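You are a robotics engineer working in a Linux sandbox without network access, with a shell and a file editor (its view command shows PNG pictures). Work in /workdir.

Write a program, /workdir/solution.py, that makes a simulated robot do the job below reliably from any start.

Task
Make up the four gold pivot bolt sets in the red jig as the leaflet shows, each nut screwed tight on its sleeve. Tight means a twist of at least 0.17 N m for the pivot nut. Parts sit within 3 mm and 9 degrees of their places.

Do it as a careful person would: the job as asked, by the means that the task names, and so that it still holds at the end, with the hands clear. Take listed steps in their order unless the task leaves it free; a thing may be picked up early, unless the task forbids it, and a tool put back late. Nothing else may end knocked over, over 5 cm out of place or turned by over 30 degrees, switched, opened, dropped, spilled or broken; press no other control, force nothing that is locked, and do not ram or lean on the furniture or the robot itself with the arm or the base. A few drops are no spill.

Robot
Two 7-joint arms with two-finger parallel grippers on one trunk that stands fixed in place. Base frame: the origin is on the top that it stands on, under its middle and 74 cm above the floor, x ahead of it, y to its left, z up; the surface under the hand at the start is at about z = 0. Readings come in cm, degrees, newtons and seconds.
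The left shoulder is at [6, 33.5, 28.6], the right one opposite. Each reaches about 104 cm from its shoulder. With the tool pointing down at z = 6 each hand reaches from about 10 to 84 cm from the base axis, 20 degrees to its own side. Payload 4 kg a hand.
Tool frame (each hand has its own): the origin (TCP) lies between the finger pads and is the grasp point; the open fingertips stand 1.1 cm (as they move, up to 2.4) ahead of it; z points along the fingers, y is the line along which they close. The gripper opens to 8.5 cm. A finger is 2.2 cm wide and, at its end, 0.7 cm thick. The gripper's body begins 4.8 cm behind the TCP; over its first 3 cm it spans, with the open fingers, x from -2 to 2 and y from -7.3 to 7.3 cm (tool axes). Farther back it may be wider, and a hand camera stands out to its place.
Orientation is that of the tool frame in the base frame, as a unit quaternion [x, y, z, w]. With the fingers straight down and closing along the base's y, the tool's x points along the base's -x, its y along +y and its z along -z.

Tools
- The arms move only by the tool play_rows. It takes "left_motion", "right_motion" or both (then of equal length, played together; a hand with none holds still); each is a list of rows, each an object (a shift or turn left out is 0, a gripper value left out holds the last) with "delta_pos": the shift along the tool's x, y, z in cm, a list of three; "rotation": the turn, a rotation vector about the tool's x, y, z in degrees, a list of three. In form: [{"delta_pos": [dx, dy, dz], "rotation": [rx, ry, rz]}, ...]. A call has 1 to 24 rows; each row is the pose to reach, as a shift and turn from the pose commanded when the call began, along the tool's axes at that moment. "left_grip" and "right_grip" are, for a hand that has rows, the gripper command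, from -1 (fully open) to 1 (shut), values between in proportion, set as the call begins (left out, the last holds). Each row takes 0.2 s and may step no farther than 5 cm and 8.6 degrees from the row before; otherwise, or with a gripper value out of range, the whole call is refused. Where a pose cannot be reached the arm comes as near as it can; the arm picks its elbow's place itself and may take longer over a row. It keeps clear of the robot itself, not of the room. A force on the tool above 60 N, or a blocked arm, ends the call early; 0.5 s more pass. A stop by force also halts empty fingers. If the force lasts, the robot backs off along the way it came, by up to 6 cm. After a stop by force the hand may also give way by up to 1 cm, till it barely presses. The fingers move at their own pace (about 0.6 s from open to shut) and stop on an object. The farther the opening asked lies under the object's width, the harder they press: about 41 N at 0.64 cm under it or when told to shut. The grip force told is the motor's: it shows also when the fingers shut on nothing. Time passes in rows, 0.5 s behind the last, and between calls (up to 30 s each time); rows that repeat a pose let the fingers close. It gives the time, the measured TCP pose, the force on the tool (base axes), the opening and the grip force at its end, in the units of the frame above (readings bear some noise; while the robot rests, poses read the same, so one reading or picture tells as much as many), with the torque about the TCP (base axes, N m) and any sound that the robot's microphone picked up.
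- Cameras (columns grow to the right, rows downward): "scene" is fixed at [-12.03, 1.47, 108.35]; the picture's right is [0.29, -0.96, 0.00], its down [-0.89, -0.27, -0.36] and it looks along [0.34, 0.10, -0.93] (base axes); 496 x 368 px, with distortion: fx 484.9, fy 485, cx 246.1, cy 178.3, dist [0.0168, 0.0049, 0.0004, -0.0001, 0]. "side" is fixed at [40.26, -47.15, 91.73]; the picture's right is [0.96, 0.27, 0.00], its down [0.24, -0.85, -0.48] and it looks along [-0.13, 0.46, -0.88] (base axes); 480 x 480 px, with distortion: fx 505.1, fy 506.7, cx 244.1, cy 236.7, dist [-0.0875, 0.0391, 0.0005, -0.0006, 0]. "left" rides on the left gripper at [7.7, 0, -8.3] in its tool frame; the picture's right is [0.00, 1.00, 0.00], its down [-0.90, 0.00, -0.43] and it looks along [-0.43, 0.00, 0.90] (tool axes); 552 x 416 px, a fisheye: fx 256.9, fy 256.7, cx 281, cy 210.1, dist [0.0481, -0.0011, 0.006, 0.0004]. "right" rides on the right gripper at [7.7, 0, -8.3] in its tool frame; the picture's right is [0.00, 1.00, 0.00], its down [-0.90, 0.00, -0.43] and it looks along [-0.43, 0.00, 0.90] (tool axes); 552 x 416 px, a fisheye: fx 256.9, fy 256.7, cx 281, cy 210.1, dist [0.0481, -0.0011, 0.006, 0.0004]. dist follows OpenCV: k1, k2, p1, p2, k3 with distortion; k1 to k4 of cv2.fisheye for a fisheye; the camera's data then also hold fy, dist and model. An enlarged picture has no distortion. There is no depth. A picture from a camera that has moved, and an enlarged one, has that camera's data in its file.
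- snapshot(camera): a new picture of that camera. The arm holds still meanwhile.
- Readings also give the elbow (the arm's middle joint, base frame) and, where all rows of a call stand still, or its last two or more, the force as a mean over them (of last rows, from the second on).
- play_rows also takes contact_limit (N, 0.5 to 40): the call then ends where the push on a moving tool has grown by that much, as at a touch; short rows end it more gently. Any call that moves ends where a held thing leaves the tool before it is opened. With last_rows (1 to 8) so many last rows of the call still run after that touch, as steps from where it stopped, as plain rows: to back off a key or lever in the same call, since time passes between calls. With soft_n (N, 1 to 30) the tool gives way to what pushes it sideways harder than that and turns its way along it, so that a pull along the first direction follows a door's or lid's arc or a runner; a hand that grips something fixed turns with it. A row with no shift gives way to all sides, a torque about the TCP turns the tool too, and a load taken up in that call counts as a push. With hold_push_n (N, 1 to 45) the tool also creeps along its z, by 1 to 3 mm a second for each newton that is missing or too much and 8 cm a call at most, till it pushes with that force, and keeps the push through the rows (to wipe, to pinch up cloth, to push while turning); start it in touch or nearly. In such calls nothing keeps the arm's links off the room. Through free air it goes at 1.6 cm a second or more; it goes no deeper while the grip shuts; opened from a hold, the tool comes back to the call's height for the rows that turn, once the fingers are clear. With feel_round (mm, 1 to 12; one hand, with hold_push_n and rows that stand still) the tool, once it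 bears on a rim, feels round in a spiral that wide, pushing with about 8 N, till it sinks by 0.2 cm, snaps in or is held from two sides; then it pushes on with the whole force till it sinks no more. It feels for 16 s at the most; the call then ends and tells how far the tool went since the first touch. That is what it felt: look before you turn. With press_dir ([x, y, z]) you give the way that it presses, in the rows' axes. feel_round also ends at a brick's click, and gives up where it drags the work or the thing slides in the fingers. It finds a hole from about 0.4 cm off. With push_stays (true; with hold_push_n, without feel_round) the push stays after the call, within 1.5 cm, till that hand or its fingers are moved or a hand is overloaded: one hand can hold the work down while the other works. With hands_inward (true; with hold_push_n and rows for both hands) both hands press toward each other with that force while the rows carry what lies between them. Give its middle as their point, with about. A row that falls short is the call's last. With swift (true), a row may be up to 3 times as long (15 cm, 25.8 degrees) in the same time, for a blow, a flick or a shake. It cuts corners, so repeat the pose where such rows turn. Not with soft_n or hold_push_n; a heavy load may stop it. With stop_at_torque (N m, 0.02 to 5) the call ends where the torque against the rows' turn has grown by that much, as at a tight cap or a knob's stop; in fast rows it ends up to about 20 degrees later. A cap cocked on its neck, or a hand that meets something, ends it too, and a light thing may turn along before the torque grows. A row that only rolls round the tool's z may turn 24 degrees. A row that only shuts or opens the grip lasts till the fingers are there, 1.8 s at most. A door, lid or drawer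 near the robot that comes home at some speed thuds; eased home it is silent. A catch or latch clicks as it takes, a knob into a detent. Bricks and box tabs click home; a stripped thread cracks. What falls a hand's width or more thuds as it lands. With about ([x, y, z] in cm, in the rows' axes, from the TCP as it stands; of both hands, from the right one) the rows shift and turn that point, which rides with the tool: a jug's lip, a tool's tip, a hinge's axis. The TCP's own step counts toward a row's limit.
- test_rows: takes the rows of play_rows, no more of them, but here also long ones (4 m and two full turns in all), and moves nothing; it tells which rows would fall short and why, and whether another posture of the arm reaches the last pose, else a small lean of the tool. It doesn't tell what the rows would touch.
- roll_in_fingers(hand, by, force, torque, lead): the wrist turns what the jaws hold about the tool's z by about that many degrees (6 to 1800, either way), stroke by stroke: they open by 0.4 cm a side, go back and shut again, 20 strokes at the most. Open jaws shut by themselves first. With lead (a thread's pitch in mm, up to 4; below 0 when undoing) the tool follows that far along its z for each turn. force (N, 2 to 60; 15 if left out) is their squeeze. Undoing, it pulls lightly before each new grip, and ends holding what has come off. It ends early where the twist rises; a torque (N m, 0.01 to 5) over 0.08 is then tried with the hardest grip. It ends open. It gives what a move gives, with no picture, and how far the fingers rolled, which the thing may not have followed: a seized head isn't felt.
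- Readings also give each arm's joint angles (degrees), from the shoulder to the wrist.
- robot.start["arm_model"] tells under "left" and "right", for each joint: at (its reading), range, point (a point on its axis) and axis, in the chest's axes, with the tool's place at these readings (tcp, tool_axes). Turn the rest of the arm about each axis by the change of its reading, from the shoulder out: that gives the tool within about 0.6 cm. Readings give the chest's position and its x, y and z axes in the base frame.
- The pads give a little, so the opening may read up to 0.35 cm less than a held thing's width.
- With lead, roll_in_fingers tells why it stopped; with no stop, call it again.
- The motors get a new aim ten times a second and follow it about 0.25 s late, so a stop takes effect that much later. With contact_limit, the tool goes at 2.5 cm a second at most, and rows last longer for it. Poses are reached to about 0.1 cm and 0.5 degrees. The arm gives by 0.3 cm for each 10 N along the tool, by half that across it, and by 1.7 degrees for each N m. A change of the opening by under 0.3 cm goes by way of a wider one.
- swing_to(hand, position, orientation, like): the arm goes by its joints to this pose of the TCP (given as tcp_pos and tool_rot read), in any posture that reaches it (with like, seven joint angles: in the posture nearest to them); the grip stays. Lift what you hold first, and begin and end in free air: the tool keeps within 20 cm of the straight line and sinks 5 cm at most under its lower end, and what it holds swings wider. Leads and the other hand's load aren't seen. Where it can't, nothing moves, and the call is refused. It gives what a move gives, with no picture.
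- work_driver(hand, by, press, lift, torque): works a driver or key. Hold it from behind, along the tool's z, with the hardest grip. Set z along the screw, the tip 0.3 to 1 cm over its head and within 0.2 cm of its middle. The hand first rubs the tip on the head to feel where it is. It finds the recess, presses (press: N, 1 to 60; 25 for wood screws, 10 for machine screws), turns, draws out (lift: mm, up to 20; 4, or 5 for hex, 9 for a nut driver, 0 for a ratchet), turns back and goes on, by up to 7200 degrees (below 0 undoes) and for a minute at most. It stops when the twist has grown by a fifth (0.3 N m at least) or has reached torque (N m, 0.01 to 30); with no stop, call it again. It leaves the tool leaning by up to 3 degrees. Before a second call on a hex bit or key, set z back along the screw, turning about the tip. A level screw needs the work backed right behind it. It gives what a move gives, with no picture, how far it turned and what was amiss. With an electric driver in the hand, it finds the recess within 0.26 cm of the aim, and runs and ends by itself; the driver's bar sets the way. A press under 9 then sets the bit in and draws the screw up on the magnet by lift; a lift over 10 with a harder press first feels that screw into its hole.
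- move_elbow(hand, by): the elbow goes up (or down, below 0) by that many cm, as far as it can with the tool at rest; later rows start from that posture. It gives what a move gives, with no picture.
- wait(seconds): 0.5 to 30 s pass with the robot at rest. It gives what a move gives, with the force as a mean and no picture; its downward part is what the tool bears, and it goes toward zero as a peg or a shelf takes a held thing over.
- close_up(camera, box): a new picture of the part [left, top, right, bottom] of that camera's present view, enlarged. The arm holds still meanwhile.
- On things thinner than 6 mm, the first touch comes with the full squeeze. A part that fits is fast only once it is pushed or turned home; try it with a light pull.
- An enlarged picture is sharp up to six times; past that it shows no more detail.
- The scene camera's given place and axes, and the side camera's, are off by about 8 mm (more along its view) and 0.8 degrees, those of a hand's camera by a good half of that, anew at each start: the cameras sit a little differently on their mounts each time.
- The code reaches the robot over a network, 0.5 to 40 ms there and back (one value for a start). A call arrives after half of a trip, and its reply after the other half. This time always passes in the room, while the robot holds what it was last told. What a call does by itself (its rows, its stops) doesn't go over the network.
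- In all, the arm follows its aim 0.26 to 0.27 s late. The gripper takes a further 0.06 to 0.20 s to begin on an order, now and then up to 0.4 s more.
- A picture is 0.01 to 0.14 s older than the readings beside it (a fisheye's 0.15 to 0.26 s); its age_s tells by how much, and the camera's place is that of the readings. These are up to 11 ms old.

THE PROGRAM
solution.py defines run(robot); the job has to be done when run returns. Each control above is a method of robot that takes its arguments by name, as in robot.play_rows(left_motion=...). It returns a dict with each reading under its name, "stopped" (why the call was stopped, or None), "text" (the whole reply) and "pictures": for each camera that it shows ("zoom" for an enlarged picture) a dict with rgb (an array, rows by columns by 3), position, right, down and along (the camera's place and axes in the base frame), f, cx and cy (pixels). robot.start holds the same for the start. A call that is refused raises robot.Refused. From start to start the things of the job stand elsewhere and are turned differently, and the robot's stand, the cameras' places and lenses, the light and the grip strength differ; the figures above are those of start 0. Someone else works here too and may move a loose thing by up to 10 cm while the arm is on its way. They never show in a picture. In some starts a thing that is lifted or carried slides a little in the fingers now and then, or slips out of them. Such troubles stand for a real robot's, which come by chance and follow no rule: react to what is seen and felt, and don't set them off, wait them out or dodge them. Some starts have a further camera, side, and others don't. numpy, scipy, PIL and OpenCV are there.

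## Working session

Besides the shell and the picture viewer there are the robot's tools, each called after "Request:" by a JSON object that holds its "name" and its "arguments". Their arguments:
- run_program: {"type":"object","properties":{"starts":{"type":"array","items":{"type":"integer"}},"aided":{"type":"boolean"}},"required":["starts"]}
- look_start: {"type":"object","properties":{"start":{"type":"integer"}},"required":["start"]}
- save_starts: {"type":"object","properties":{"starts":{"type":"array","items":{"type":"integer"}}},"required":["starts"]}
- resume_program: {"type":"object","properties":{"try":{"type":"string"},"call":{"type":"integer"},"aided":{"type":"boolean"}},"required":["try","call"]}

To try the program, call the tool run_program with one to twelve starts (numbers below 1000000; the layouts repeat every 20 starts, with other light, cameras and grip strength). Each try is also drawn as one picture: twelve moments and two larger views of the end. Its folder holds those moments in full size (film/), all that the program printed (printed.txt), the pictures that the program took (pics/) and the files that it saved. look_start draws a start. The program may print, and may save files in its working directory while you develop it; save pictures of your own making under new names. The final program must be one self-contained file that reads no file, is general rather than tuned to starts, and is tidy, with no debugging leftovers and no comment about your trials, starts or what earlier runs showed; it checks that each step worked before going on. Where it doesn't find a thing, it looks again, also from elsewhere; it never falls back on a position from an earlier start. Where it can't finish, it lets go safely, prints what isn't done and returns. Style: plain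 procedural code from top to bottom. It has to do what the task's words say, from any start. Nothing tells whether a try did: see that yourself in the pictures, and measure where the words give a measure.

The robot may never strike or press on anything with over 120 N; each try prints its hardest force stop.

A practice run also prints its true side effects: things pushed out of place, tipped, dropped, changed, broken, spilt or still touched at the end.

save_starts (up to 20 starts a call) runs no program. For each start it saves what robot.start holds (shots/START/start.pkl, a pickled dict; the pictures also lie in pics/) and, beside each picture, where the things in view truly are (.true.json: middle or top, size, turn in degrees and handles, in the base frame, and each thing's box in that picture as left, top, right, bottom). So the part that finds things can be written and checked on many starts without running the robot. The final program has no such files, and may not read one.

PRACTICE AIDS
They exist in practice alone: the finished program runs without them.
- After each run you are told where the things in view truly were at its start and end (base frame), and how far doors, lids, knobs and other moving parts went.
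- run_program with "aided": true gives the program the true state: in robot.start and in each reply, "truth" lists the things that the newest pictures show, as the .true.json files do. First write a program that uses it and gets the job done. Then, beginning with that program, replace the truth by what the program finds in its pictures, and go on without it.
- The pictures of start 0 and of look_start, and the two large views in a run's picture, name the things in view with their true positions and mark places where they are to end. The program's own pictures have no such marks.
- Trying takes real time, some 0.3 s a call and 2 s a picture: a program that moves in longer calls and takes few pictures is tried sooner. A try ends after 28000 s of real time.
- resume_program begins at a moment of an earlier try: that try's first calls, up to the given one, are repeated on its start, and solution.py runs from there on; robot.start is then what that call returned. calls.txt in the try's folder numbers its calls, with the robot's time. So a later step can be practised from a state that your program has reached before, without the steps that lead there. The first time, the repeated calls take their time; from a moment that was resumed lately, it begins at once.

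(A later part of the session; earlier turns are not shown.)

```bash
cd /workdir; dev/build >/dev/null; ls -d runs/014*; du -sh runs/014* runs/013_start48 runs/013_start50; df -h . /tmp | cat; free -m; for s in 54 55; do ls runs/014_start$s | head; done; dev/ev 014 130 | grep -v -E "made up and tight|thud"
```

```text
runs/014_start54
runs/014_start55
runs/014_start57
runs/014_start58
runs/014_start59
runs/014_start60
runs/014_start61
runs/014_start62
runs/014_start63
runs/014_start64
runs/014_start65
runs/014_start66
296M	runs/014_start54
201M	runs/014_start55
266M	runs/014_start57
126M	runs/014_start58
215M	runs/014_start59
124M	runs/014_start60
110M	runs/014_start61
224M	runs/014_start62
107M	runs/014_start63
177M	runs/014_start64
118M	runs/014_start65
146M	runs/014_start66
140M	runs/013_start48
61M	runs/013_start50
Filesystem      Size  Used Avail Use% Mounted on
/dev/vda        252G  7.1G   75G   9% /
/dev/vda        252G  7.1G   75G   9% /
               total        used        free      shared  buff/cache   available
Mem:            3984         404        3453          13         392        3580
Swap:              0           0           0
fit_0125_001.jpg
fit_0143_002.jpg
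fit_0143_003.jpg
fit_0146_004.jpg
fit_0146_005.jpg
fit_0193_006.jpg
fit_0193_007.jpg
fit_0193_008.jpg
fit_0193_009.jpg
fit_0199_010.jpg
fit_0126_001.jpg
fit_0126_002.jpg
fit_0126_003.jpg
fit_0126_004.jpg
fit_0126_005.jpg
fit_0126_006.jpg
fit_0126_007.jpg
fit_0126_008.jpg
fit_0132_009.jpg
fit_0145_010.jpg
== 014_start54
148:## Set 1: INJECTED long bolt [34. -9. 20.] f=0.90.
240:## Set 1: the left hand was stopped on its way.
309:  no way right [ 53.2  31.8  17.  240.  -20. ] 10
348:  placing [ 16.   -7.8   3.  105.   -5.1] 1.0
381:  placing [ 17.8  -8.    5.5   0.  -58.1] 7.0
479:## Set 3: INJECTED short bolt [34.  4. 18.] f=0.92.
660:  placing [ 14.5   6.9   4.4 330.   49.1] 8.9
694:518 travel/rise R  motion=5 t 961.3 [33.96, 4.36, 10.28] stopped in row 2 (right hand): the held thing left the tool
695:## Set 3: the right hand was stopped on its way up.
730:  placing [ 16.    6.    2.9 240.   -3.2] 0.9
763:  placing [ 17.7   6.4   5.8  15.  -61.6] 7.7
824:## Set 1: INJECTED washer [ 42. -26.  15.] f=0.25.
948:## Set 1: INJECTED washer [ 35. -11.  15.] f=0.77.
1181:## Set 4: the washer is not where it was seen.
1280:## Set 4: the fingers did not close on the washer.
1520:## Set 4: the fingers did not close on the washer.
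1913:## Set 3: INJECTED white sleeve [ 26. -13.  16.] f=0.00.
2016:## Set 3: no hand can get at the part.
2534:## Set 4: no loose black sleeve is in sight.
2605:  no way left [-5.2 -1.2 18.2 90.   0. ] 12
2606:  no way left [-5.2 -1.2 18.2 30.   0. ] 12
2607:  no way left [-5.2 -1.2 18.2 60.   0. ] 12
2608:  no way left [-5.2 -1.2 18.2  0.   0. ] 12
2609:  no way left [ -5.2  -1.2  18.2 330.    0. ] 12
2610:  no way left [ -5.2  -1.2  18.2 120.    0. ] 12
2611:  no way left [ -5.2  -1.2  18.2 300.    0. ] 12
2612:  no way left [ -5.2  -1.2  18.2 150.    0. ] 12
2613:  no way left [ -5.2  -1.2  18.2 180.    0. ] 12
2614:  no way left [ -5.2  -1.2  18.2 210.    0. ] 12
2619:REFUSED swing_to travel/swing it found no way there; nothing moved
2620:  no way left [-11.   -1.2  19.2   0.   20. ] 22
2621:  no way left [ -8.1   3.8  19.2 300.   20. ] 4
2622:  no way left [-10.2   1.7  19.2 330.   20. ] 13
2632:## Set 4: no loose black sleeve is in sight.
== 014_start55
197:167 travel/set_grip R  motion=1 grip=1.0 t 308.1 [34.02, -2.28, 17.55] stopped in row 1 (right hand): the held thing left the 
200:## Set 2: the short bolt has left the fingers.
335:  placing [ 20.   -0.1   2.8 255.   -4. ] 1.0
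366:## Set 3: INJECTED short bolt [20.  1. 15.] f=0.00.
478:## Set 3: INJECTED short bolt [23.  1. 16.] f=0.76.
550:  no way left [  7.9 -21.6  17.   30.    0. ] 35
551:  no way left [  7.9 -21.6  17.   60.    0. ] 35
552:  no way left [  7.9 -21.6  17.   90.    0. ] 35
553:  no way left [  7.9 -21.6  17.  120.    0. ] 35
554:  no way left [  7.9 -21.6  17.    0.    0. ] 35
555:  no way left [  7.9 -21.6  17.  150.    0. ] 35
556:  no way left [  7.9 -21.6  17.  330.    0. ] 35
557:  no way left [  7.9 -21.6  17.  180.    0. ] 35
558:  no way left [  7.9 -21.6  17.  300.    0. ] 8
559:  no way left [  7.9 -21.6  17.  210.    0. ] 35
560:  no way left [  7.9 -21.6  17.  240.    0. ] 12
564:  no way left [  2.  -21.6  17.9   0.   20. ] 38
565:  no way left [  2.8 -24.5  17.9  30.   20. ] 25
603:  placing [ 20.7   1.3   4.5 135.  -49.2] 7.7
635:478 bring_in/lower R  motion=14 contact=4 t 859.4 [34.12, 4.32, 9.84] stopped in row 1 (right hand): the held thing left the t
642:## Set 3: the short bolt has left the fingers.
743:  placing [20.  -1.7  4.4 90.  49. ] 6.7
881:## Set 2: INJECTED washer [38. -8. 15.] f=0.80.
975:## Set 2: INJECTED washer [38. -9. 15.] f=0.24.
1076:812 travel/rise R  motion=7 t 1427.7 [39.28, -10.25, 7.4] stopped in row 4 (right hand): the held thing left the tool
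1077:## Set 2: the right hand was stopped on its way up.
1284:## Set 1: INJECTED black sleeve [50. 27. 18.] f=0.17.
1342:  no way right [43.6 36.7 17.2 30.  20. ] 3
1376:## Set 1: INJECTED black sleeve [37. 23. 18.] f=0.00.
1434:  no way right [ 48.5  33.6  17.2 270.  -20. ] 4
1435:  no way right [43.5 36.5 17.2 30.  20. ] 5
1485:  placing [ 18.9  -3.1   4.2 225.  -57.4] 19.1
1509:1137 travel/set_grip L  motion=1 grip=1.0 t 1953.3 [33.98, -8.85, 18.19] stopped in row 1 (left hand): the held thing left th
1512:## Set 1: the black sleeve has left the fingers.
1570:  no way right [ 48.5  33.7  17.3 270.  -20. ] 4
1571:  no way right [43.4 36.6 17.3 30.  20. ] 5
1627:  placing [ 17.5  -4.    4.    0.  -57.3] 13.3
1763:REFUSED swing_to travel/swing it found no way there; nothing moved
1769:  placing [ 19.4   2.    4.1   0.  -51.6] 16.7
1829:## Set 1: INJECTED nut [46.  2. 15.] f=0.00.
2135:  placing [ 20.2  -0.8   2.8 105.   24.1] 2.7
2160:## Set 3: INJECTED nut [34.  4. 15.] f=1.00.
2224:## Set 3: the nut does not take the torque.
== 014_start57
192:## Set 1: INJECTED long bolt [ 29. -14.  20.] f=0.98.
283:## Set 1: INJECTED long bolt [17. -3. 20.] f=0.00.
506:  placing [ 17.4  -2.3   2.9 120.   12.1] 1.8
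539:  placing [ 14.6  -5.4   5.6 225.  -60. ] 14.1
637:## Set 2: INJECTED washer [ 32. -11.  15.] f=0.85.
803:## Set 4: INJECTED washer [ 37. -12.  15.] f=0.49.
930:## Set 1: INJECTED black sleeve [ 29. -14.  18.] f=0.98.
1093:## Set 3: INJECTED white sleeve [29. -1. 16.] f=0.93.
1195:  no way right [ 68.3 -15.1  17.  240.    0. ] 32
1196:  no way right [ 68.3 -15.1  17.  270.    0. ] 32
1197:  no way right [ 68.3 -15.1  17.  300.    0. ] 32
1198:  no way right [ 68.3 -15.1  17.  330.    0. ] 26
1199:  no way right [ 68.3 -15.1  17.  210.    0. ] 32
1200:  no way right [ 68.3 -15.1  17.  180.    0. ] 32
1201:  no way right [ 68.3 -15.1  17.  150.    0. ] 32
1202:  no way right [ 68.3 -15.1  17.  120.    0. ] 32
1203:  no way right [ 68.3 -15.1  17.   90.    0. ] 32
1204:  no way right [ 68.3 -15.1  17.   60.    0. ] 24
1205:  no way right [ 65.4 -20.1  17.9 240.  -20. ] 35
1206:  no way right [ 68.3 -20.9  17.9 270.  -20. ] 41
1207:  no way right [ 62.5 -15.1  17.9   0.   20. ] 9
1208:  no way right [ 63.3 -12.2  17.9 330.   20. ] 35
1209:  no way right [ 65.4 -10.   17.9 300.   20. ] 39
1210:  no way right [ 63.3 -18.   17.9 210.  -20. ] 29
1211:  no way right [ 62.5 -15.1  17.9 180.  -20. ] 29
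1212:  no way right [ 63.3 -12.2  17.9 150.  -20. ] 35
1213:  no way right [ 68.3 -20.9  17.9  90.   20. ] 41
1214:  no way right [ 65.4 -10.   17.9 120.  -20. ] 39
1215:  no way right [ 65.4 -20.1  17.9  60.   20. ] 35
1216:  no way right [ 63.3 -18.   17.9  30.   20. ] 5
1217:  no way right [ 63.  -24.3  17.1 240.  -35. ] 27
1218:  no way right [ 68.3 -25.7  17.1 270.  -35. ] 37
1219:  no way right [ 59.1 -20.4  17.1 210.  -35. ] 12
1220:  no way right [ 57.7 -15.1  17.1   0.   35. ] 12
1221:  no way right [ 59.1  -9.8  17.1 330.   35. ] 29
1222:  no way right [ 63.   -5.9  17.1 300.   35. ] 34
1223:  no way right [ 68.3 -25.7  17.1  90.   35. ] 37
1224:  no way right [ 63.  -24.3  17.1  60.   35. ] 27
1227:  no way left [ 63.3 -12.2  17.9 150.  -20. ] 41
1228:  no way right [ 57.7 -15.1  17.1 180.  -35. ] 12
1229:  no way left [ 65.4 -10.   17.9 120.  -20. ] 36
1230:  no way left [ 62.5 -15.1  17.9 180.  -20. ] 26
1231:  no way right [ 59.1 -20.4  17.1  30.   35. ] 12
1232:  no way right [ 59.1  -9.8  17.1 150.  -35. ] 29
1233:  no way left [ 68.3  -9.3  17.9  90.  -20. ] 6
1234:  no way right [ 63.   -5.9  17.1 120.  -35. ] 34
1235:  no way left [ 68.3  -9.3  17.9 270.   20. ] 6
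1236:  no way left [ 62.5 -15.1  17.9   0.   20. ] 26
1237:  no way left [ 65.4 -10.   17.9 300.   20. ] 12
1238:  no way left [ 63.   -5.9  17.1 120.  -35. ] 37
1239:  no way left [ 59.1  -9.8  17.1 150.  -35. ] 34
1240:  no way left [ 57.7 -15.1  17.1 180.  -35. ] 36
1241:  no way left [ 68.3  -4.5  17.1  90.  -35. ] 35
1242:  no way left [ 68.3  -4.5  17.1 270.   35. ] 35
1243:  no way left [ 57.7 -15.1  17.1   0.   35. ] 36
1244:  no way left [ 63.   -5.9  17.1 300.   35. ] 37
1245:  no way left [ 59.1  -9.8  17.1 330.   35. ] 10
1252:## Set 3: no loose white sleeve is in sight.
1380:  no way right [  4.4   2.8  17.  270.    0. ] 13
1381:  no way right [ 4.4  2.8 17.   0.   0. ] 13
1382:  no way right [ 4.4  2.8 17.  30.   0. ] 13
1387:  no way right [  4.4   2.8  17.  300.    0. ] 13
1398:## Set 3: no loose white sleeve is in sight.
1492:  no way right [ 68.2 -10.   17.  180.    0. ] 26
1493:  no way right [ 68.2 -10.   17.  210.    0. ] 26
1494:  no way right [ 68.2 -10.   17.  240.    0. ] 26
1495:  no way right [ 68.2 -10.   17.  270.    0. ] 26
1496:  no way right [ 68.2 -10.   17.  300.    0. ] 26
1497:  no way right [ 68.2 -10.   17.  330.    0. ] 26
1498:  no way right [ 68.2 -10.   17.  150.    0. ] 26
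1499:  no way right [ 68.2 -10.   17.  120.    0. ] 26
1500:  no way right [ 68.2 -10.   17.   90.    0. ] 26
1501:  no way right [ 68.2 -10.   17.   60.    0. ] 20
1502:  no way right [ 65.2 -15.   17.9 240.  -20. ] 35
1503:  no way right [ 63.1 -12.9  17.9 210.  -20. ] 30
1504:  no way right [ 68.2 -15.8  17.9 270.  -20. ] 41
1505:  no way right [ 63.1  -7.1  17.9 330.   20. ] 38
1506:  no way right [ 62.3 -10.   17.9 180.  -20. ] 31
1507:  no way right [ 65.2  -4.9  17.9 300.   20. ] 30
1508:  no way right [ 62.3 -10.   17.9   0.   20. ] 15
1509:  no way right [ 63.1  -7.1  17.9 150.  -20. ] 38
1510:  no way right [ 68.2 -15.8  17.9  90.   20. ] 41
1511:  no way right [ 65.2  -4.9  17.9 120.  -20. ] 30
1512:  no way right [ 65.2 -15.   17.9  60.   20. ] 35
1513:  no way right [ 62.8 -19.2  17.1 240.  -35. ] 26
1514:  no way right [ 59.  -15.3  17.1 210.  -35. ] 18
1515:  no way right [ 68.2 -20.6  17.1 270.  -35. ] 39
1516:  no way right [ 57.5 -10.   17.1   0.   35. ] 17
1517:  no way right [ 59.   -4.7  17.1 330.   35. ] 31
1518:  no way right [ 62.8  -0.8  17.1 300.   35. ] 26
1519:  no way right [ 68.2 -20.6  17.1  90.   35. ] 39
1520:  no way right [ 62.8 -19.2  17.1  60.   35. ] 26
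1521:  no way right [ 57.5 -10.   17.1 180.  -35. ] 17
1522:  no way right [ 59.   -4.7  17.1 150.  -35. ] 31
1523:  no way right [ 62.8  -0.8  17.1 120.  -35. ] 26
1524:  no way right [ 59.  -15.3  17.1  30.   35. ] 18
1527:  no way left [ 65.2  -4.9  17.9 120.  -20. ] 44
1528:  no way left [ 63.1  -7.1  17.9 150.  -20. ] 41
1529:  no way left [ 62.3 -10.   17.9 180.  -20. ] 40
1530:  no way left [ 68.2  -4.2  17.9  90.  -20. ] 21
1531:  no way left [ 63.1 -12.9  17.9 210.  -20. ] 4
1532:  no way left [ 63.1 -12.9  17.9  30.   20. ] 4
1533:  no way left [ 68.2  -4.2  17.9 270.   20. ] 21
1534:  no way left [ 62.3 -10.   17.9   0.   20. ] 29
1535:  no way left [ 65.2  -4.9  17.9 300.   20. ] 18
1536:  no way left [ 62.8  -0.8  17.1 120.  -35. ] 32
1537:  no way left [ 59.   -4.7  17.1 150.  -35. ] 30
1538:  no way left [ 57.5 -10.   17.1 180.  -35. ] 32
1539:  no way left [ 68.2   0.6  17.1 270.   35. ] 37
1540:  no way left [ 59.  -15.3  17.1  30.   35. ] 22
1541:  no way left [ 59.  -15.3  17.1 210.  -35. ] 22
1542:  no way left [ 68.2   0.6  17.1  90.  -35. ] 37
1543:  no way left [ 57.5 -10.   17.1   0.   35. ] 32
1544:  no way left [ 62.8  -0.8  17.1 300.   35. ] 32
1545:  no way left [ 59.   -4.7  17.1 330.   35. ] 3
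1551:  no way right [ 67.6 -23.2  17.  150.    0. ] 40
1552:  no way right [ 67.6 -23.2  17.  180.    0. ] 40
1553:  no way right [ 67.6 -23.2  17.  210.    0. ] 40
1554:  no way right [ 67.6 -23.2  17.  240.    0. ] 40
1555:  no way right [ 67.6 -23.2  17.  120.    0. ] 40
1556:  no way right [ 67.6 -23.2  17.  270.    0. ] 40
1557:  no way right [ 67.6 -23.2  17.   90.    0. ] 40
1558:  no way right [ 67.6 -23.2  17.  300.    0. ] 40
1559:  no way right [ 67.6 -23.2  17.   60.    0. ] 31
1560:  no way right [ 67.6 -23.2  17.  330.    0. ] 19
1561:  no way left [ 62.5 -20.3  17.9 150.  -20. ] 22
1562:  no way right [ 62.5 -26.1  17.9 210.  -20. ] 27
1563:  no way left [ 64.6 -18.1  17.9 120.  -20. ] 19
1564:  no way right [ 61.7 -23.2  17.9 180.  -20. ] 25
1565:  no way right [ 70.5 -28.2  17.9 120.   20. ] 6
1566:  no way right [ 67.6 -17.4  17.9 270.   20. ] 24
1567:  no way right [ 62.5 -20.3  17.9 150.  -20. ] 30
1568:  no way right [ 64.6 -28.2  17.9 240.  -20. ] 34
1569:  no way right [ 67.6 -29.   17.9  90.   20. ] 39
1570:  no way right [ 64.6 -18.1  17.9 300.   20. ] 40
1571:  no way right [ 64.6 -18.1  17.9 120.  -20. ] 40
1572:  no way right [ 67.6 -29.   17.9 270.  -20. ] 39
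1573:  no way right [ 64.6 -28.2  17.9  60.   20. ] 34
1574:  no way right [ 62.5 -20.3  17.9 330.   20. ] 30
1575:  no way right [ 67.6 -17.4  17.9  90.  -20. ] 24
1576:  no way right [ 70.5 -28.2  17.9 300.  -20. ] 6
1577:  no way right [ 62.5 -26.1  17.9  30.   20. ] 18
1578:  no way left [ 64.6 -18.1  17.9 300.   20. ] 4
1579:  no way left [ 62.2 -14.   17.1 120.  -35. ] 41
1580:  no way left [ 58.4 -17.9  17.1 150.  -35. ] 40
1581:  no way right [ 67.6 -33.8  17.1  90.   35. ] 31
1582:  no way right [ 62.2 -14.   17.1 300.   35. ] 38
1583:  no way left [ 56.9 -23.2  17.1 180.  -35. ] 35
1587:  no way right [ 58.4 -17.9  17.1 330.   35. ] 23
1590:  no way left [ 67.6 -12.6  17.1  90.  -35. ] 26
1591:  no way right [ 56.9 -23.2  17.1 180.  -35. ] 2
1592:  no way right [ 56.9 -23.2  17.1   0.   35. ] 2
1593:  no way right [ 58.4 -28.5  17.1 210.  -35. ] 10
1594:  no way left [ 67.6 -12.6  17.1 270.   35. ] 26
1595:  no way right [ 58.4 -17.9  17.1 150.  -35. ] 23
1605:## Set 3: no loose white sleeve is in sight.
1887:  no way right [ 5.   1.9 17.   0.   0. ] 12
1888:  no way right [ 5.   1.9 17.  30.   0. ] 12
1910:  no way right [ 5.2 -0.8 17.   0.   0. ] 9
1915:  no way right [  5.2  -0.8  17.  300.    0. ] 9
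1916:  no way right [  5.2  -0.8  17.  330.    0. ] 9
1917:  no way right [ 5.2 -0.8 17.  30.   0. ] 9
1918:  no way right [ 5.2 -0.8 17.  60.   0. ] 9
1927:  no way right [ 68.2 -20.2  17.  120.    0. ] 37
1928:  no way right [ 68.2 -20.2  17.  150.    0. ] 37
1929:  no way right [ 68.2 -20.2  17.  180.    0. ] 37
1930:  no way right [ 68.2 -20.2  17.  210.    0. ] 37
1931:  no way right [ 68.2 -20.2  17.  240.    0. ] 37
1932:  no way right [ 68.2 -20.2  17.   90.    0. ] 37
1933:  no way right [ 68.2 -20.2  17.  270.    0. ] 37
1934:  no way right [ 68.2 -20.2  17.   60.    0. ] 28
1935:  no way right [ 68.2 -20.2  17.  300.    0. ] 37
1936:  no way right [ 68.2 -20.2  17.  330.    0. ] 22
1937:  no way right [ 63.1 -17.3  17.9 150.  -20. ] 32
1938:  no way right [ 62.3 -20.2  17.9 180.  -20. ] 27
1939:  no way right [ 63.1 -23.1  17.9 210.  -20. ] 28
1940:  no way right [ 65.2 -15.1  17.9 120.  -20. ] 43
1941:  no way right [ 68.2 -26.   17.9  90.   20. ] 39
1942:  no way right [ 68.2 -14.4  17.9 270.   20. ] 15
1943:  no way right [ 65.2 -25.2  17.9  60.   20. ] 34
1944:  no way right [ 65.2 -25.2  17.9 240.  -20. ] 34
1945:  no way right [ 68.2 -14.4  17.9  90.  -20. ] 15
1946:  no way right [ 65.2 -15.1  17.9 300.   20. ] 43
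1947:  no way right [ 68.2 -26.   17.9 270.  -20. ] 39
1948:  no way right [ 63.1 -23.1  17.9  30.   20. ] 13
1949:  no way right [ 63.1 -17.3  17.9 330.   20. ] 32
1950:  no way right [ 57.5 -20.2  17.1 180.  -35. ] 7
1951:  no way right [ 59.  -25.5  17.1  30.   35. ] 10
1952:  no way right [ 59.  -14.9  17.1 150.  -35. ] 25
1953:  no way right [ 62.8 -11.   17.1 300.   35. ] 39
1954:  no way right [ 62.8 -11.   17.1 120.  -35. ] 39
1955:  no way right [ 62.8 -29.4  17.1  60.   35. ] 29
1956:  no way right [ 68.2 -30.8  17.1  90.   35. ] 33
1957:  no way right [ 59.  -14.9  17.1 330.   35. ] 25
1958:  no way right [ 59.  -25.5  17.1 210.  -35. ] 10
1959:  no way right [ 57.5 -20.2  17.1   0.   35. ] 7
1960:  no way right [ 62.8 -29.4  17.1 240.  -35. ] 29
1961:  no way right [ 68.2 -30.8  17.1 270.  -35. ] 33
1965:  no way left [ 63.1 -17.3  17.9 150.  -20. ] 29
1966:  no way left [ 65.2 -15.1  17.9 120.  -20. ] 26
1967:  no way left [ 62.3 -20.2  17.9 180.  -20. ] 4
1968:  no way left [ 62.3 -20.2  17.9   0.   20. ] 4
1969:  no way left [ 65.2 -15.1  17.9 300.   20. ] 7
1970:  no way left [ 62.8 -11.   17.1 120.  -35. ] 40
1971:  no way left [ 59.  -14.9  17.1 150.  -35. ] 38
1972:  no way left [ 57.5 -20.2  17.1 180.  -35. ] 38
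1973:  no way left [ 68.2  -9.6  17.1  90.  -35. ] 29
1974:  no way left [ 68.2  -9.6  17.1 270.   35. ] 29
1975:  no way left [ 57.5 -20.2  17.1   0.   35. ] 38
1976:  no way left [ 62.8 -11.   17.1 300.   35. ] 34
1977:  no way left [ 59.  -14.9  17.1 330.   35. ] 15
1984:## Set 3: no loose white sleeve is in sight.
2124:  no way right [ 66.9 -25.1  17.  180.    0. ] 41
2125:  no way right [ 66.9 -25.1  17.  210.    0. ] 41
2126:  no way right [ 66.9 -25.1  17.  240.    0. ] 41
2127:  no way right [ 66.9 -25.1  17.  270.    0. ] 41
2128:  no way right [ 66.9 -25.1  17.  150.    0. ] 41
2129:  no way right [ 66.9 -25.1  17.  300.    0. ] 41
2130:  no way right [ 66.9 -25.1  17.  120.    0. ] 41
2131:  no way right [ 66.9 -25.1  17.  330.    0. ] 17
2132:  no way right [ 66.9 -25.1  17.   90.    0. ] 41
2133:  no way right [ 66.9 -25.1  17.   60.    0. ] 33
2134:  no way right [ 66.9 -25.1  17.   30.    0. ] 3
2135:  no way right [ 61.9 -28.   17.9 210.  -20. ] 26
2136:  no way right [ 61.1 -25.1  17.9 180.  -20. ] 24
2137:  no way right [ 64.  -30.2  17.9 240.  -20. ] 33
2138:  no way right [ 66.9 -19.3  17.9 270.   20. ] 27
2139:  no way right [ 64.  -20.1  17.9 300.   20. ] 38
2140:  no way right [ 66.9 -30.9  17.9 270.  -20. ] 39
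2141:  no way right [ 69.9 -30.2  17.9 120.   20. ] 10
2142:  no way right [ 61.9 -22.2  17.9 150.  -20. ] 29
2143:  no way right [ 61.9 -22.2  17.9 330.   20. ] 29
2144:  no way right [ 69.9 -30.2  17.9 300.  -20. ] 10
2145:  no way right [ 66.9 -30.9  17.9  90.   20. ] 39
2146:  no way right [ 64.  -20.1  17.9 120.  -20. ] 38
2147:  no way right [ 64.  -30.2  17.9  60.   20. ] 33
2148:  no way right [ 66.9 -19.3  17.9  90.  -20. ] 27
2149:  no way right [ 61.9 -28.   17.9  30.   20. ] 22
2150:  no way right [ 61.6 -15.9  17.1 300.   35. ] 37
2151:  no way right [ 57.8 -19.8  17.1 330.   35. ] 21
2156:  no way right [ 66.9 -14.5  17.1 270.   35. ] 6
2157:  no way right [ 66.9 -35.7  17.1  90.   35. ] 30
2180:## Set 3: no loose white sleeve is in sight.
2199:## Set 4: the fingers met something on their way down to the black sleeve.
2302:  placing [ 15.1  -4.9   5.1 225.  -57.7] 17.1
2361:## Set 1: the left hand was stopped on its way.
2434:  no way right [  4.4  -2.8  17.  270.    0. ] 7
2588:## Set 2: the left hand was stopped on its way.
2686:## Set 2: the fingers did not close on the nut.
== 014_start58
377:## Set 3: INJECTED washer [ 35. -12.  15.] f=0.88.
480:## Set 3: INJECTED washer [ 34. -11.  15.] f=1.00.
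509:## Set 4: the fingers did not close on the washer.
604:## Set 4: the left hand was stopped on its way up.
733:## Set 1: INJECTED black sleeve [45. -3. 18.] f=0.00.
860:## Set 2: INJECTED white sleeve [ 34. -17.  16.] f=0.93.
1005:  placing [34.  10.   2.9 45.   0.1] 0.5
1034:  placing [ 42.6   7.1   2.8  60.  -58.2] 7.5
1100:  placing [ 37.2  10.7   4.2  30.  -57.5] 7.7
1270:## Set 2: INJECTED nut [ 34. -17.  15.] f=1.00.
1398:## Set 3: INJECTED nut [ 35. -15.  15.] f=0.78.
1678:real 2768 cpu 229
== 014_start59
142:  no way right [ 61.5 -20.1  16.  180.    0. ] 38
143:  no way right [ 61.5 -20.1  16.  210.    0. ] 38
144:  no way right [ 61.5 -20.1  16.  120.    0. ] 38
145:  no way right [ 61.5 -20.1  16.  150.    0. ] 38
146:  no way right [ 61.5 -20.1  16.  240.    0. ] 38
147:  no way right [ 61.5 -20.1  16.   90.    0. ] 38
148:  no way right [ 61.5 -20.1  16.  270.    0. ] 38
222:## Set 2: INJECTED short bolt [29.  3. 18.] f=0.95.
370:290 travel/set_grip L  motion=1 grip=1.0 t 560.9 [16.5, -5.79, 18.62] stopped in row 1 (left hand): the held thing left the to
372:  placing [ 16.5  -5.8   6.2 105.   49.2] 6.7
397:## Set 3: INJECTED short bolt [29.  9. 18.] f=0.88.
507:  placing [16.  -4.8  2.8 90.  32.1] 3.4
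544:  placing [ 45.  -17.7   4.5 300.  -60.8] 7.4
644:## Set 1: INJECTED washer [29. -4. 15.] f=0.92.
744:## Set 1: INJECTED washer [ 33. -14.  15.] f=0.64.
949:## Set 4: the fingers did not close on the washer.
1131:## Set 4: no hand can get at the part.
1222:## Set 4: the fingers did not close on the washer.
1826:## Set 1: INJECTED nut [40. -7. 15.] f=0.00.
2227:## Set 4 is not done; it lacks: washer, black sleeve, nut
2228:real 3456 cpu 433
== 014_start60
294:## Set 1: INJECTED washer [ 30. -14.  15.] f=0.00.
374:## Set 1: INJECTED washer [29. -1. 15.] f=0.74.
648:## Set 2: INJECTED white sleeve [ 47. -28.  16.] f=0.00.
780:  placing [ 36.7  -6.7   2.8 210.  -58.1] 12.3
808:## Set 3: INJECTED white sleeve [31. 12. 16.] f=0.79.
966:## Set 1: INJECTED nut [29.  1. 15.] f=0.95.
1057:## Set 1: INJECTED nut [17. -9. 15.] f=0.03.
1364:  placing [ 16.4  -0.6   2.8 120.   24. ] 3.0
1502:REFUSED swing_to travel/swing it found no way there; nothing moved
1506:  placing [ 17.6  -6.4   1.5 345.  -58. ] 18.5
1630:real 2720 cpu 232
== 014_start61
346:## Set 2: INJECTED washer [31. -6. 15.] f=0.80.
511:## Set 4: INJECTED washer [ 36. -30.  15.] f=0.00.
665:## Set 2: INJECTED white sleeve [27. -5. 16.] f=0.78.
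763:## Set 2: INJECTED white sleeve [29. -2. 16.] f=0.98.
870:REFUSED swing_to travel/swing it found no way there; nothing moved
891:  placing [ 39.2  -7.4   2.9 240.  -59.3] 26.5
956:  placing [16.  -0.   3.2 60.  -1.4] 2.1
988:  placing [ 31.1  23.    2.8 315.  -57.8] 18.0
1500:real 2511 cpu 217
== 014_start62
150:## Set 1: INJECTED long bolt [ 31. -10.  21.] f=0.81.
281:## Set 2: INJECTED short bolt [29. -7. 17.] f=1.00.
428:  placing [ 16.5   1.7   4.3 255.   49.4] 6.2
491:  placing [ 16.   -0.    2.8 225.   -2.9] 1.7
523:  placing [ 16.7   0.7   2.8 225.   24.5] 2.4
556:  placing [ 18.   2.   6.   0. -55.] 13.9
620:## Set 1: INJECTED washer [ 34. -24.  15.] f=0.24.
688:## Set 1: the washer is not where it was seen.
782:## Set 1: INJECTED washer [ 31. -19.  15.] f=0.71.
1028:  placing [ 16.9  -4.    2.8   0.  -43.1] 16.1
1057:  placing [ 16.1   0.1   3.2 225.   -0.3] 1.3
1085:  no way right [ 39.6   1.4  14.4 105.  -58. ] 7
1090:  placing [ 37.   17.    1.1 135.  -58. ] 17.6
1156:## Set 1: INJECTED black sleeve [35. -7. 19.] f=0.80.
1247:## Set 1: INJECTED black sleeve [18. 31. 18.] f=0.00.
1321:  no way right [ 18.7  35.7  16.2 210.    0. ] 6
1323:REFUSED swing_to travel/swing it found no way there; nothing moved
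1324:  no way right [ 18.7  35.7  16.2 270.    0. ] 6
1325:  no way right [ 18.7  35.7  16.2 300.    0. ] 6
1326:  no way right [ 18.7  35.7  16.2 330.    0. ] 6
1327:  no way right [18.6 35.7 16.2  0.   0. ] 6
1328:  no way right [ 18.7  35.7  16.2 180.    0. ] 6
1329:  no way right [18.7 35.7 16.2 30.   0. ] 6
1331:REFUSED swing_to travel/swing it found no way there; nothing moved
1332:  no way right [ 18.7  35.7  16.2 120.    0. ] 6
1336:  no way right [12.8 35.7 17.2  0.  20. ] 15
1337:  no way right [13.6 32.8 17.2 30.  20. ] 43
1338:  no way right [ 23.7  32.8  17.2 150.   20. ] 28
1375:  placing [ 14.9  -5.1   4.2 225.  -56.6] 16.8
1490:  no way right [ 18.7  35.8  14.8 262.    0. ] 8
1491:## Set 4: no hand can get at the part.
1561:  no way right [ 19.2  33.7  14.8 262.  -32. ] 36
1562:  no way right [ 19.2  34.2  14.8 262.  -32. ] 37
1563:  no way right [ 19.   36.4  14.8 262.    0. ] 3
1564:  no way right [ 19.5  36.3  14.8 262.    0. ] 2
1565:  no way right [ 19.6  37.1  14.8 262.  -15. ] 40
1566:  no way right [ 19.5  36.5  14.8 262.  -15. ] 42
1567:## Set 4: no hand can get at the part.
1637:  no way right [ 20.1  33.6  14.8 262.1 -32. ] 36
1638:  no way right [ 20.2  34.1  14.8 262.1 -32. ] 37
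1639:  no way right [ 19.4  35.7  14.8 262.1   0. ] 8
1640:  no way right [ 18.8  35.2  14.8 262.1   0. ] 12
1641:  no way right [ 20.6  36.9  14.8 262.1 -15. ] 40
1642:  no way right [ 20.5  36.3  14.8 262.1 -15. ] 42
1643:## Set 4: no hand can get at the part.
1713:  no way right [ 20.2  34.6  14.8 262.1 -32. ] 37
1714:  no way right [ 18.4  36.5  14.8 262.1   0. ] 3
1715:  no way right [ 20.4  35.6  14.8 262.1   0. ] 7
1716:  no way right [ 20.4  35.8  14.8 262.1 -15. ] 44
1717:  no way right [ 20.3  35.1  14.8 262.1 -15. ] 45
1718:  no way right [ 20.4  35.4  14.8 262.1 -32. ] 38
1719:## Set 4: no hand can get at the part.
1791:  no way right [ 19.1  33.7  14.8 262.  -32. ] 36
1792:  no way right [ 20.   33.6  14.8 262.  -32. ] 36
1793:  no way right [ 18.9  36.4  14.8 262.    0. ] 3
1794:  no way right [ 18.8  35.8  14.8 262.    0. ] 8
1795:  no way right [ 19.6  37.1  14.8 262.  -15. ] 40
1796:  no way right [ 19.5  36.5  14.8 262.  -15. ] 42
1797:## Set 4: no hand can get at the part.
1867:  no way right [ 20.1  34.1  14.8 262.  -32. ] 37
1868:  no way right [ 19.5  36.3  14.8 262.    0. ] 2
1869:  no way right [ 19.4  35.7  14.8 262.    0. ] 8
1870:  no way right [ 19.4  35.9  14.8 262.  -15. ] 44
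1871:  no way right [ 20.5  36.9  14.8 262.  -15. ] 40
1872:  no way right [ 20.4  36.4  14.8 262.  -32. ] 39
1873:## Set 4: no hand can get at the part.
1943:  no way right [ 19.3  35.1  14.8 262.    0. ] 12
1944:  no way right [ 18.7  35.2  14.8 262.    0. ] 12
1945:  no way right [ 20.4  36.3  14.8 262.  -15. ] 42
1946:  no way right [ 20.4  35.9  14.8 262.  -32. ] 39
1947:  no way right [ 19.1  33.7  14.8 262.  -32. ] 36
1948:  no way right [ 19.6  37.1  14.8 262.  -15. ] 40
1949:## Set 4: no hand can get at the part.
2019:  no way right [ 18.4  36.5  14.8 262.    0. ] 3
2020:  no way right [ 20.   33.6  14.8 262.  -32. ] 36
2021:  no way right [ 20.1  34.1  14.8 262.  -32. ] 37
2022:  no way right [ 18.9  36.4  14.8 262.    0. ] 3
2023:  no way right [ 19.5  36.5  14.8 262.  -15. ] 42
2024:  no way right [ 20.3  35.8  14.8 262.  -15. ] 44
2025:## Set 4: no hand can get at the part.
2095:  no way right [ 18.8  35.8  14.8 261.9   0. ] 8
2096:  no way right [ 19.4  35.7  14.8 261.9   0. ] 8
2097:  no way right [ 19.1  33.7  14.8 261.9 -32. ] 36
2098:  no way right [ 20.   33.6  14.8 261.9 -32. ] 36
2099:  no way right [ 19.5  37.   14.8 261.9 -15. ] 40
2100:  no way right [ 19.5  36.5  14.8 261.9 -15. ] 42
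2101:## Set 4: no hand can get at the part.
2123:## Set 1: INJECTED nut [ 29. -14.  15.] f=1.00.
== 014_start63
197:## Set 2: INJECTED short bolt [39.  9. 18.] f=0.41.
319:## Set 3: INJECTED short bolt [34.  4. 18.] f=0.94.
417:  placing [18.1  0.1  2.9 60.  -4.1] 1.3
450:  placing [18.  -0.9  3.1 90.  25. ] 2.5
479:  placing [ 18.7  -3.3   4.1 225.  -58.1] 21.2
648:## Set 3: INJECTED washer [35.  3. 15.] f=0.80.
742:## Set 3: INJECTED washer [35.  4. 15.] f=0.87.
1375:  placing [ 20.    1.3   2.9 270.   35.8] 3.4
1489:real 2674 cpu 253
== 014_start64
150:## Set 1: INJECTED long bolt [ 34. -14.  20.] f=1.00.
364:  placing [ 42.   14.2   5.4 270.  -61.2] 7.7
390:## Set 4: INJECTED long bolt [34.  6. 20.] f=0.86.
486:REFUSED swing_to travel/swing it found no way there; nothing moved
497:  placing [ 18.5  10.9   5.2 330.   61.5] 12.8
597:## Set 2: INJECTED washer [ 43. -39.  15.] f=0.00.
715:## Set 3: INJECTED washer [ 43. -33.  15.] f=0.00.
842:## Set 4: the fingers did not close on the washer.
1011:## Set 2: INJECTED white sleeve [32. -8. 16.] f=0.73.
1109:## Set 2: INJECTED white sleeve [34. -7. 16.] f=0.99.
1257:  placing [ 33.   18.9   3.5 315.  -58.1] 8.5
1279:## Set 3: the fingers did not close on the white sleeve.
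1437:## Set 1: INJECTED nut [ 34. -14.  15.] f=0.98.
1623:## Set 2: INJECTED nut [33. -6. 15.] f=0.71.
2015:real 3255 cpu 339
== 014_start65
148:## Set 1: INJECTED long bolt [33.  9. 20.] f=0.00.
266:## Set 2: INJECTED short bolt [24.  3. 18.] f=0.88.
397:  placing [34.1 24.1  3.  60.  -4.3] 1.4
431:  placing [ 40.5 -24.9   4.2 210.  -59.3] 20.6
531:## Set 1: INJECTED washer [ 30. -26.  15.] f=0.00.
612:## Set 1: INJECTED washer [25. -5. 15.] f=0.68.
1114:## Set 2: INJECTED nut [24.  3. 15.] f=0.99.
1416:  placing [ 34.3   0.3   2.6 225.   11.9] 1.7
1444:## Set 4: INJECTED nut [31.  7. 15.] f=0.39.
1616:real 2863 cpu 267
== 014_start66
163:## Set 1: INJECTED long bolt [ 35. -12.  20.] f=0.81.
293:## Set 2: INJECTED short bolt [34. -7. 18.] f=0.97.
434:  placing [ 17.8   0.2   2.9 135.   -4.4] 1.0
469:  placing [ 18.2  -0.8   3.  105.   26.6] 2.6
503:  placing [ 18.   -4.    4.4   0.  -60.4] 13.8
567:  placing [ 18.   -0.1   3.  120.    3.1] 1.2
599:REFUSED swing_to travel/swing it found no way there; nothing moved
604:  placing [ 24.    2.    5.7   0.  -59.8] 13.9
705:## Set 2: INJECTED washer [ 36. -10.  15.] f=0.85.
799:## Set 2: INJECTED washer [34. -7. 15.] f=0.85.
1052:## Set 2: INJECTED white sleeve [34. -7. 16.] f=0.98.
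1144:## Set 2: INJECTED white sleeve [34. -7. 16.] f=1.00.
1252:## Set 1: INJECTED nut [ 38. -19.  15.] f=0.76.
1356:## Set 1: INJECTED nut [ 38. -32.  15.] f=0.43.
1451:  placing [ 20.2  -0.6   2.7 105.   23.8] 2.4
1585:  placing [ 19.7  -0.3   2.6 225.  -12. ] 1.9
1719:  placing [20.  -1.   2.7 90.  35.7] 3.7
1943:real 3125 cpu 311
```

```bash
cd /workdir && wc -l dev/src/*.py && cat dev/build
```

```text
   72 dev/src/10_head.py
   66 dev/src/20_geom.py
   96 dev/src/30_arm.py
   69 dev/src/40_cam.py
  189 dev/src/45_see.py
   98 dev/src/50_room.py
  200 dev/src/55_parts.py
   66 dev/src/57_fit.py
  225 dev/src/60_plan.py
  173 dev/src/65_travel.py
  343 dev/src/70_steps.py
 1597 total
#!/bin/bash
cd /workdir
if [ "$1" = final ]; then cat dev/src/*.py | grep -v '# DEV$' > solution.py; else cat dev/src/*.py $1 dev/wrap.py > solution.py; fi
python3 -m py_compile solution.py; date
```

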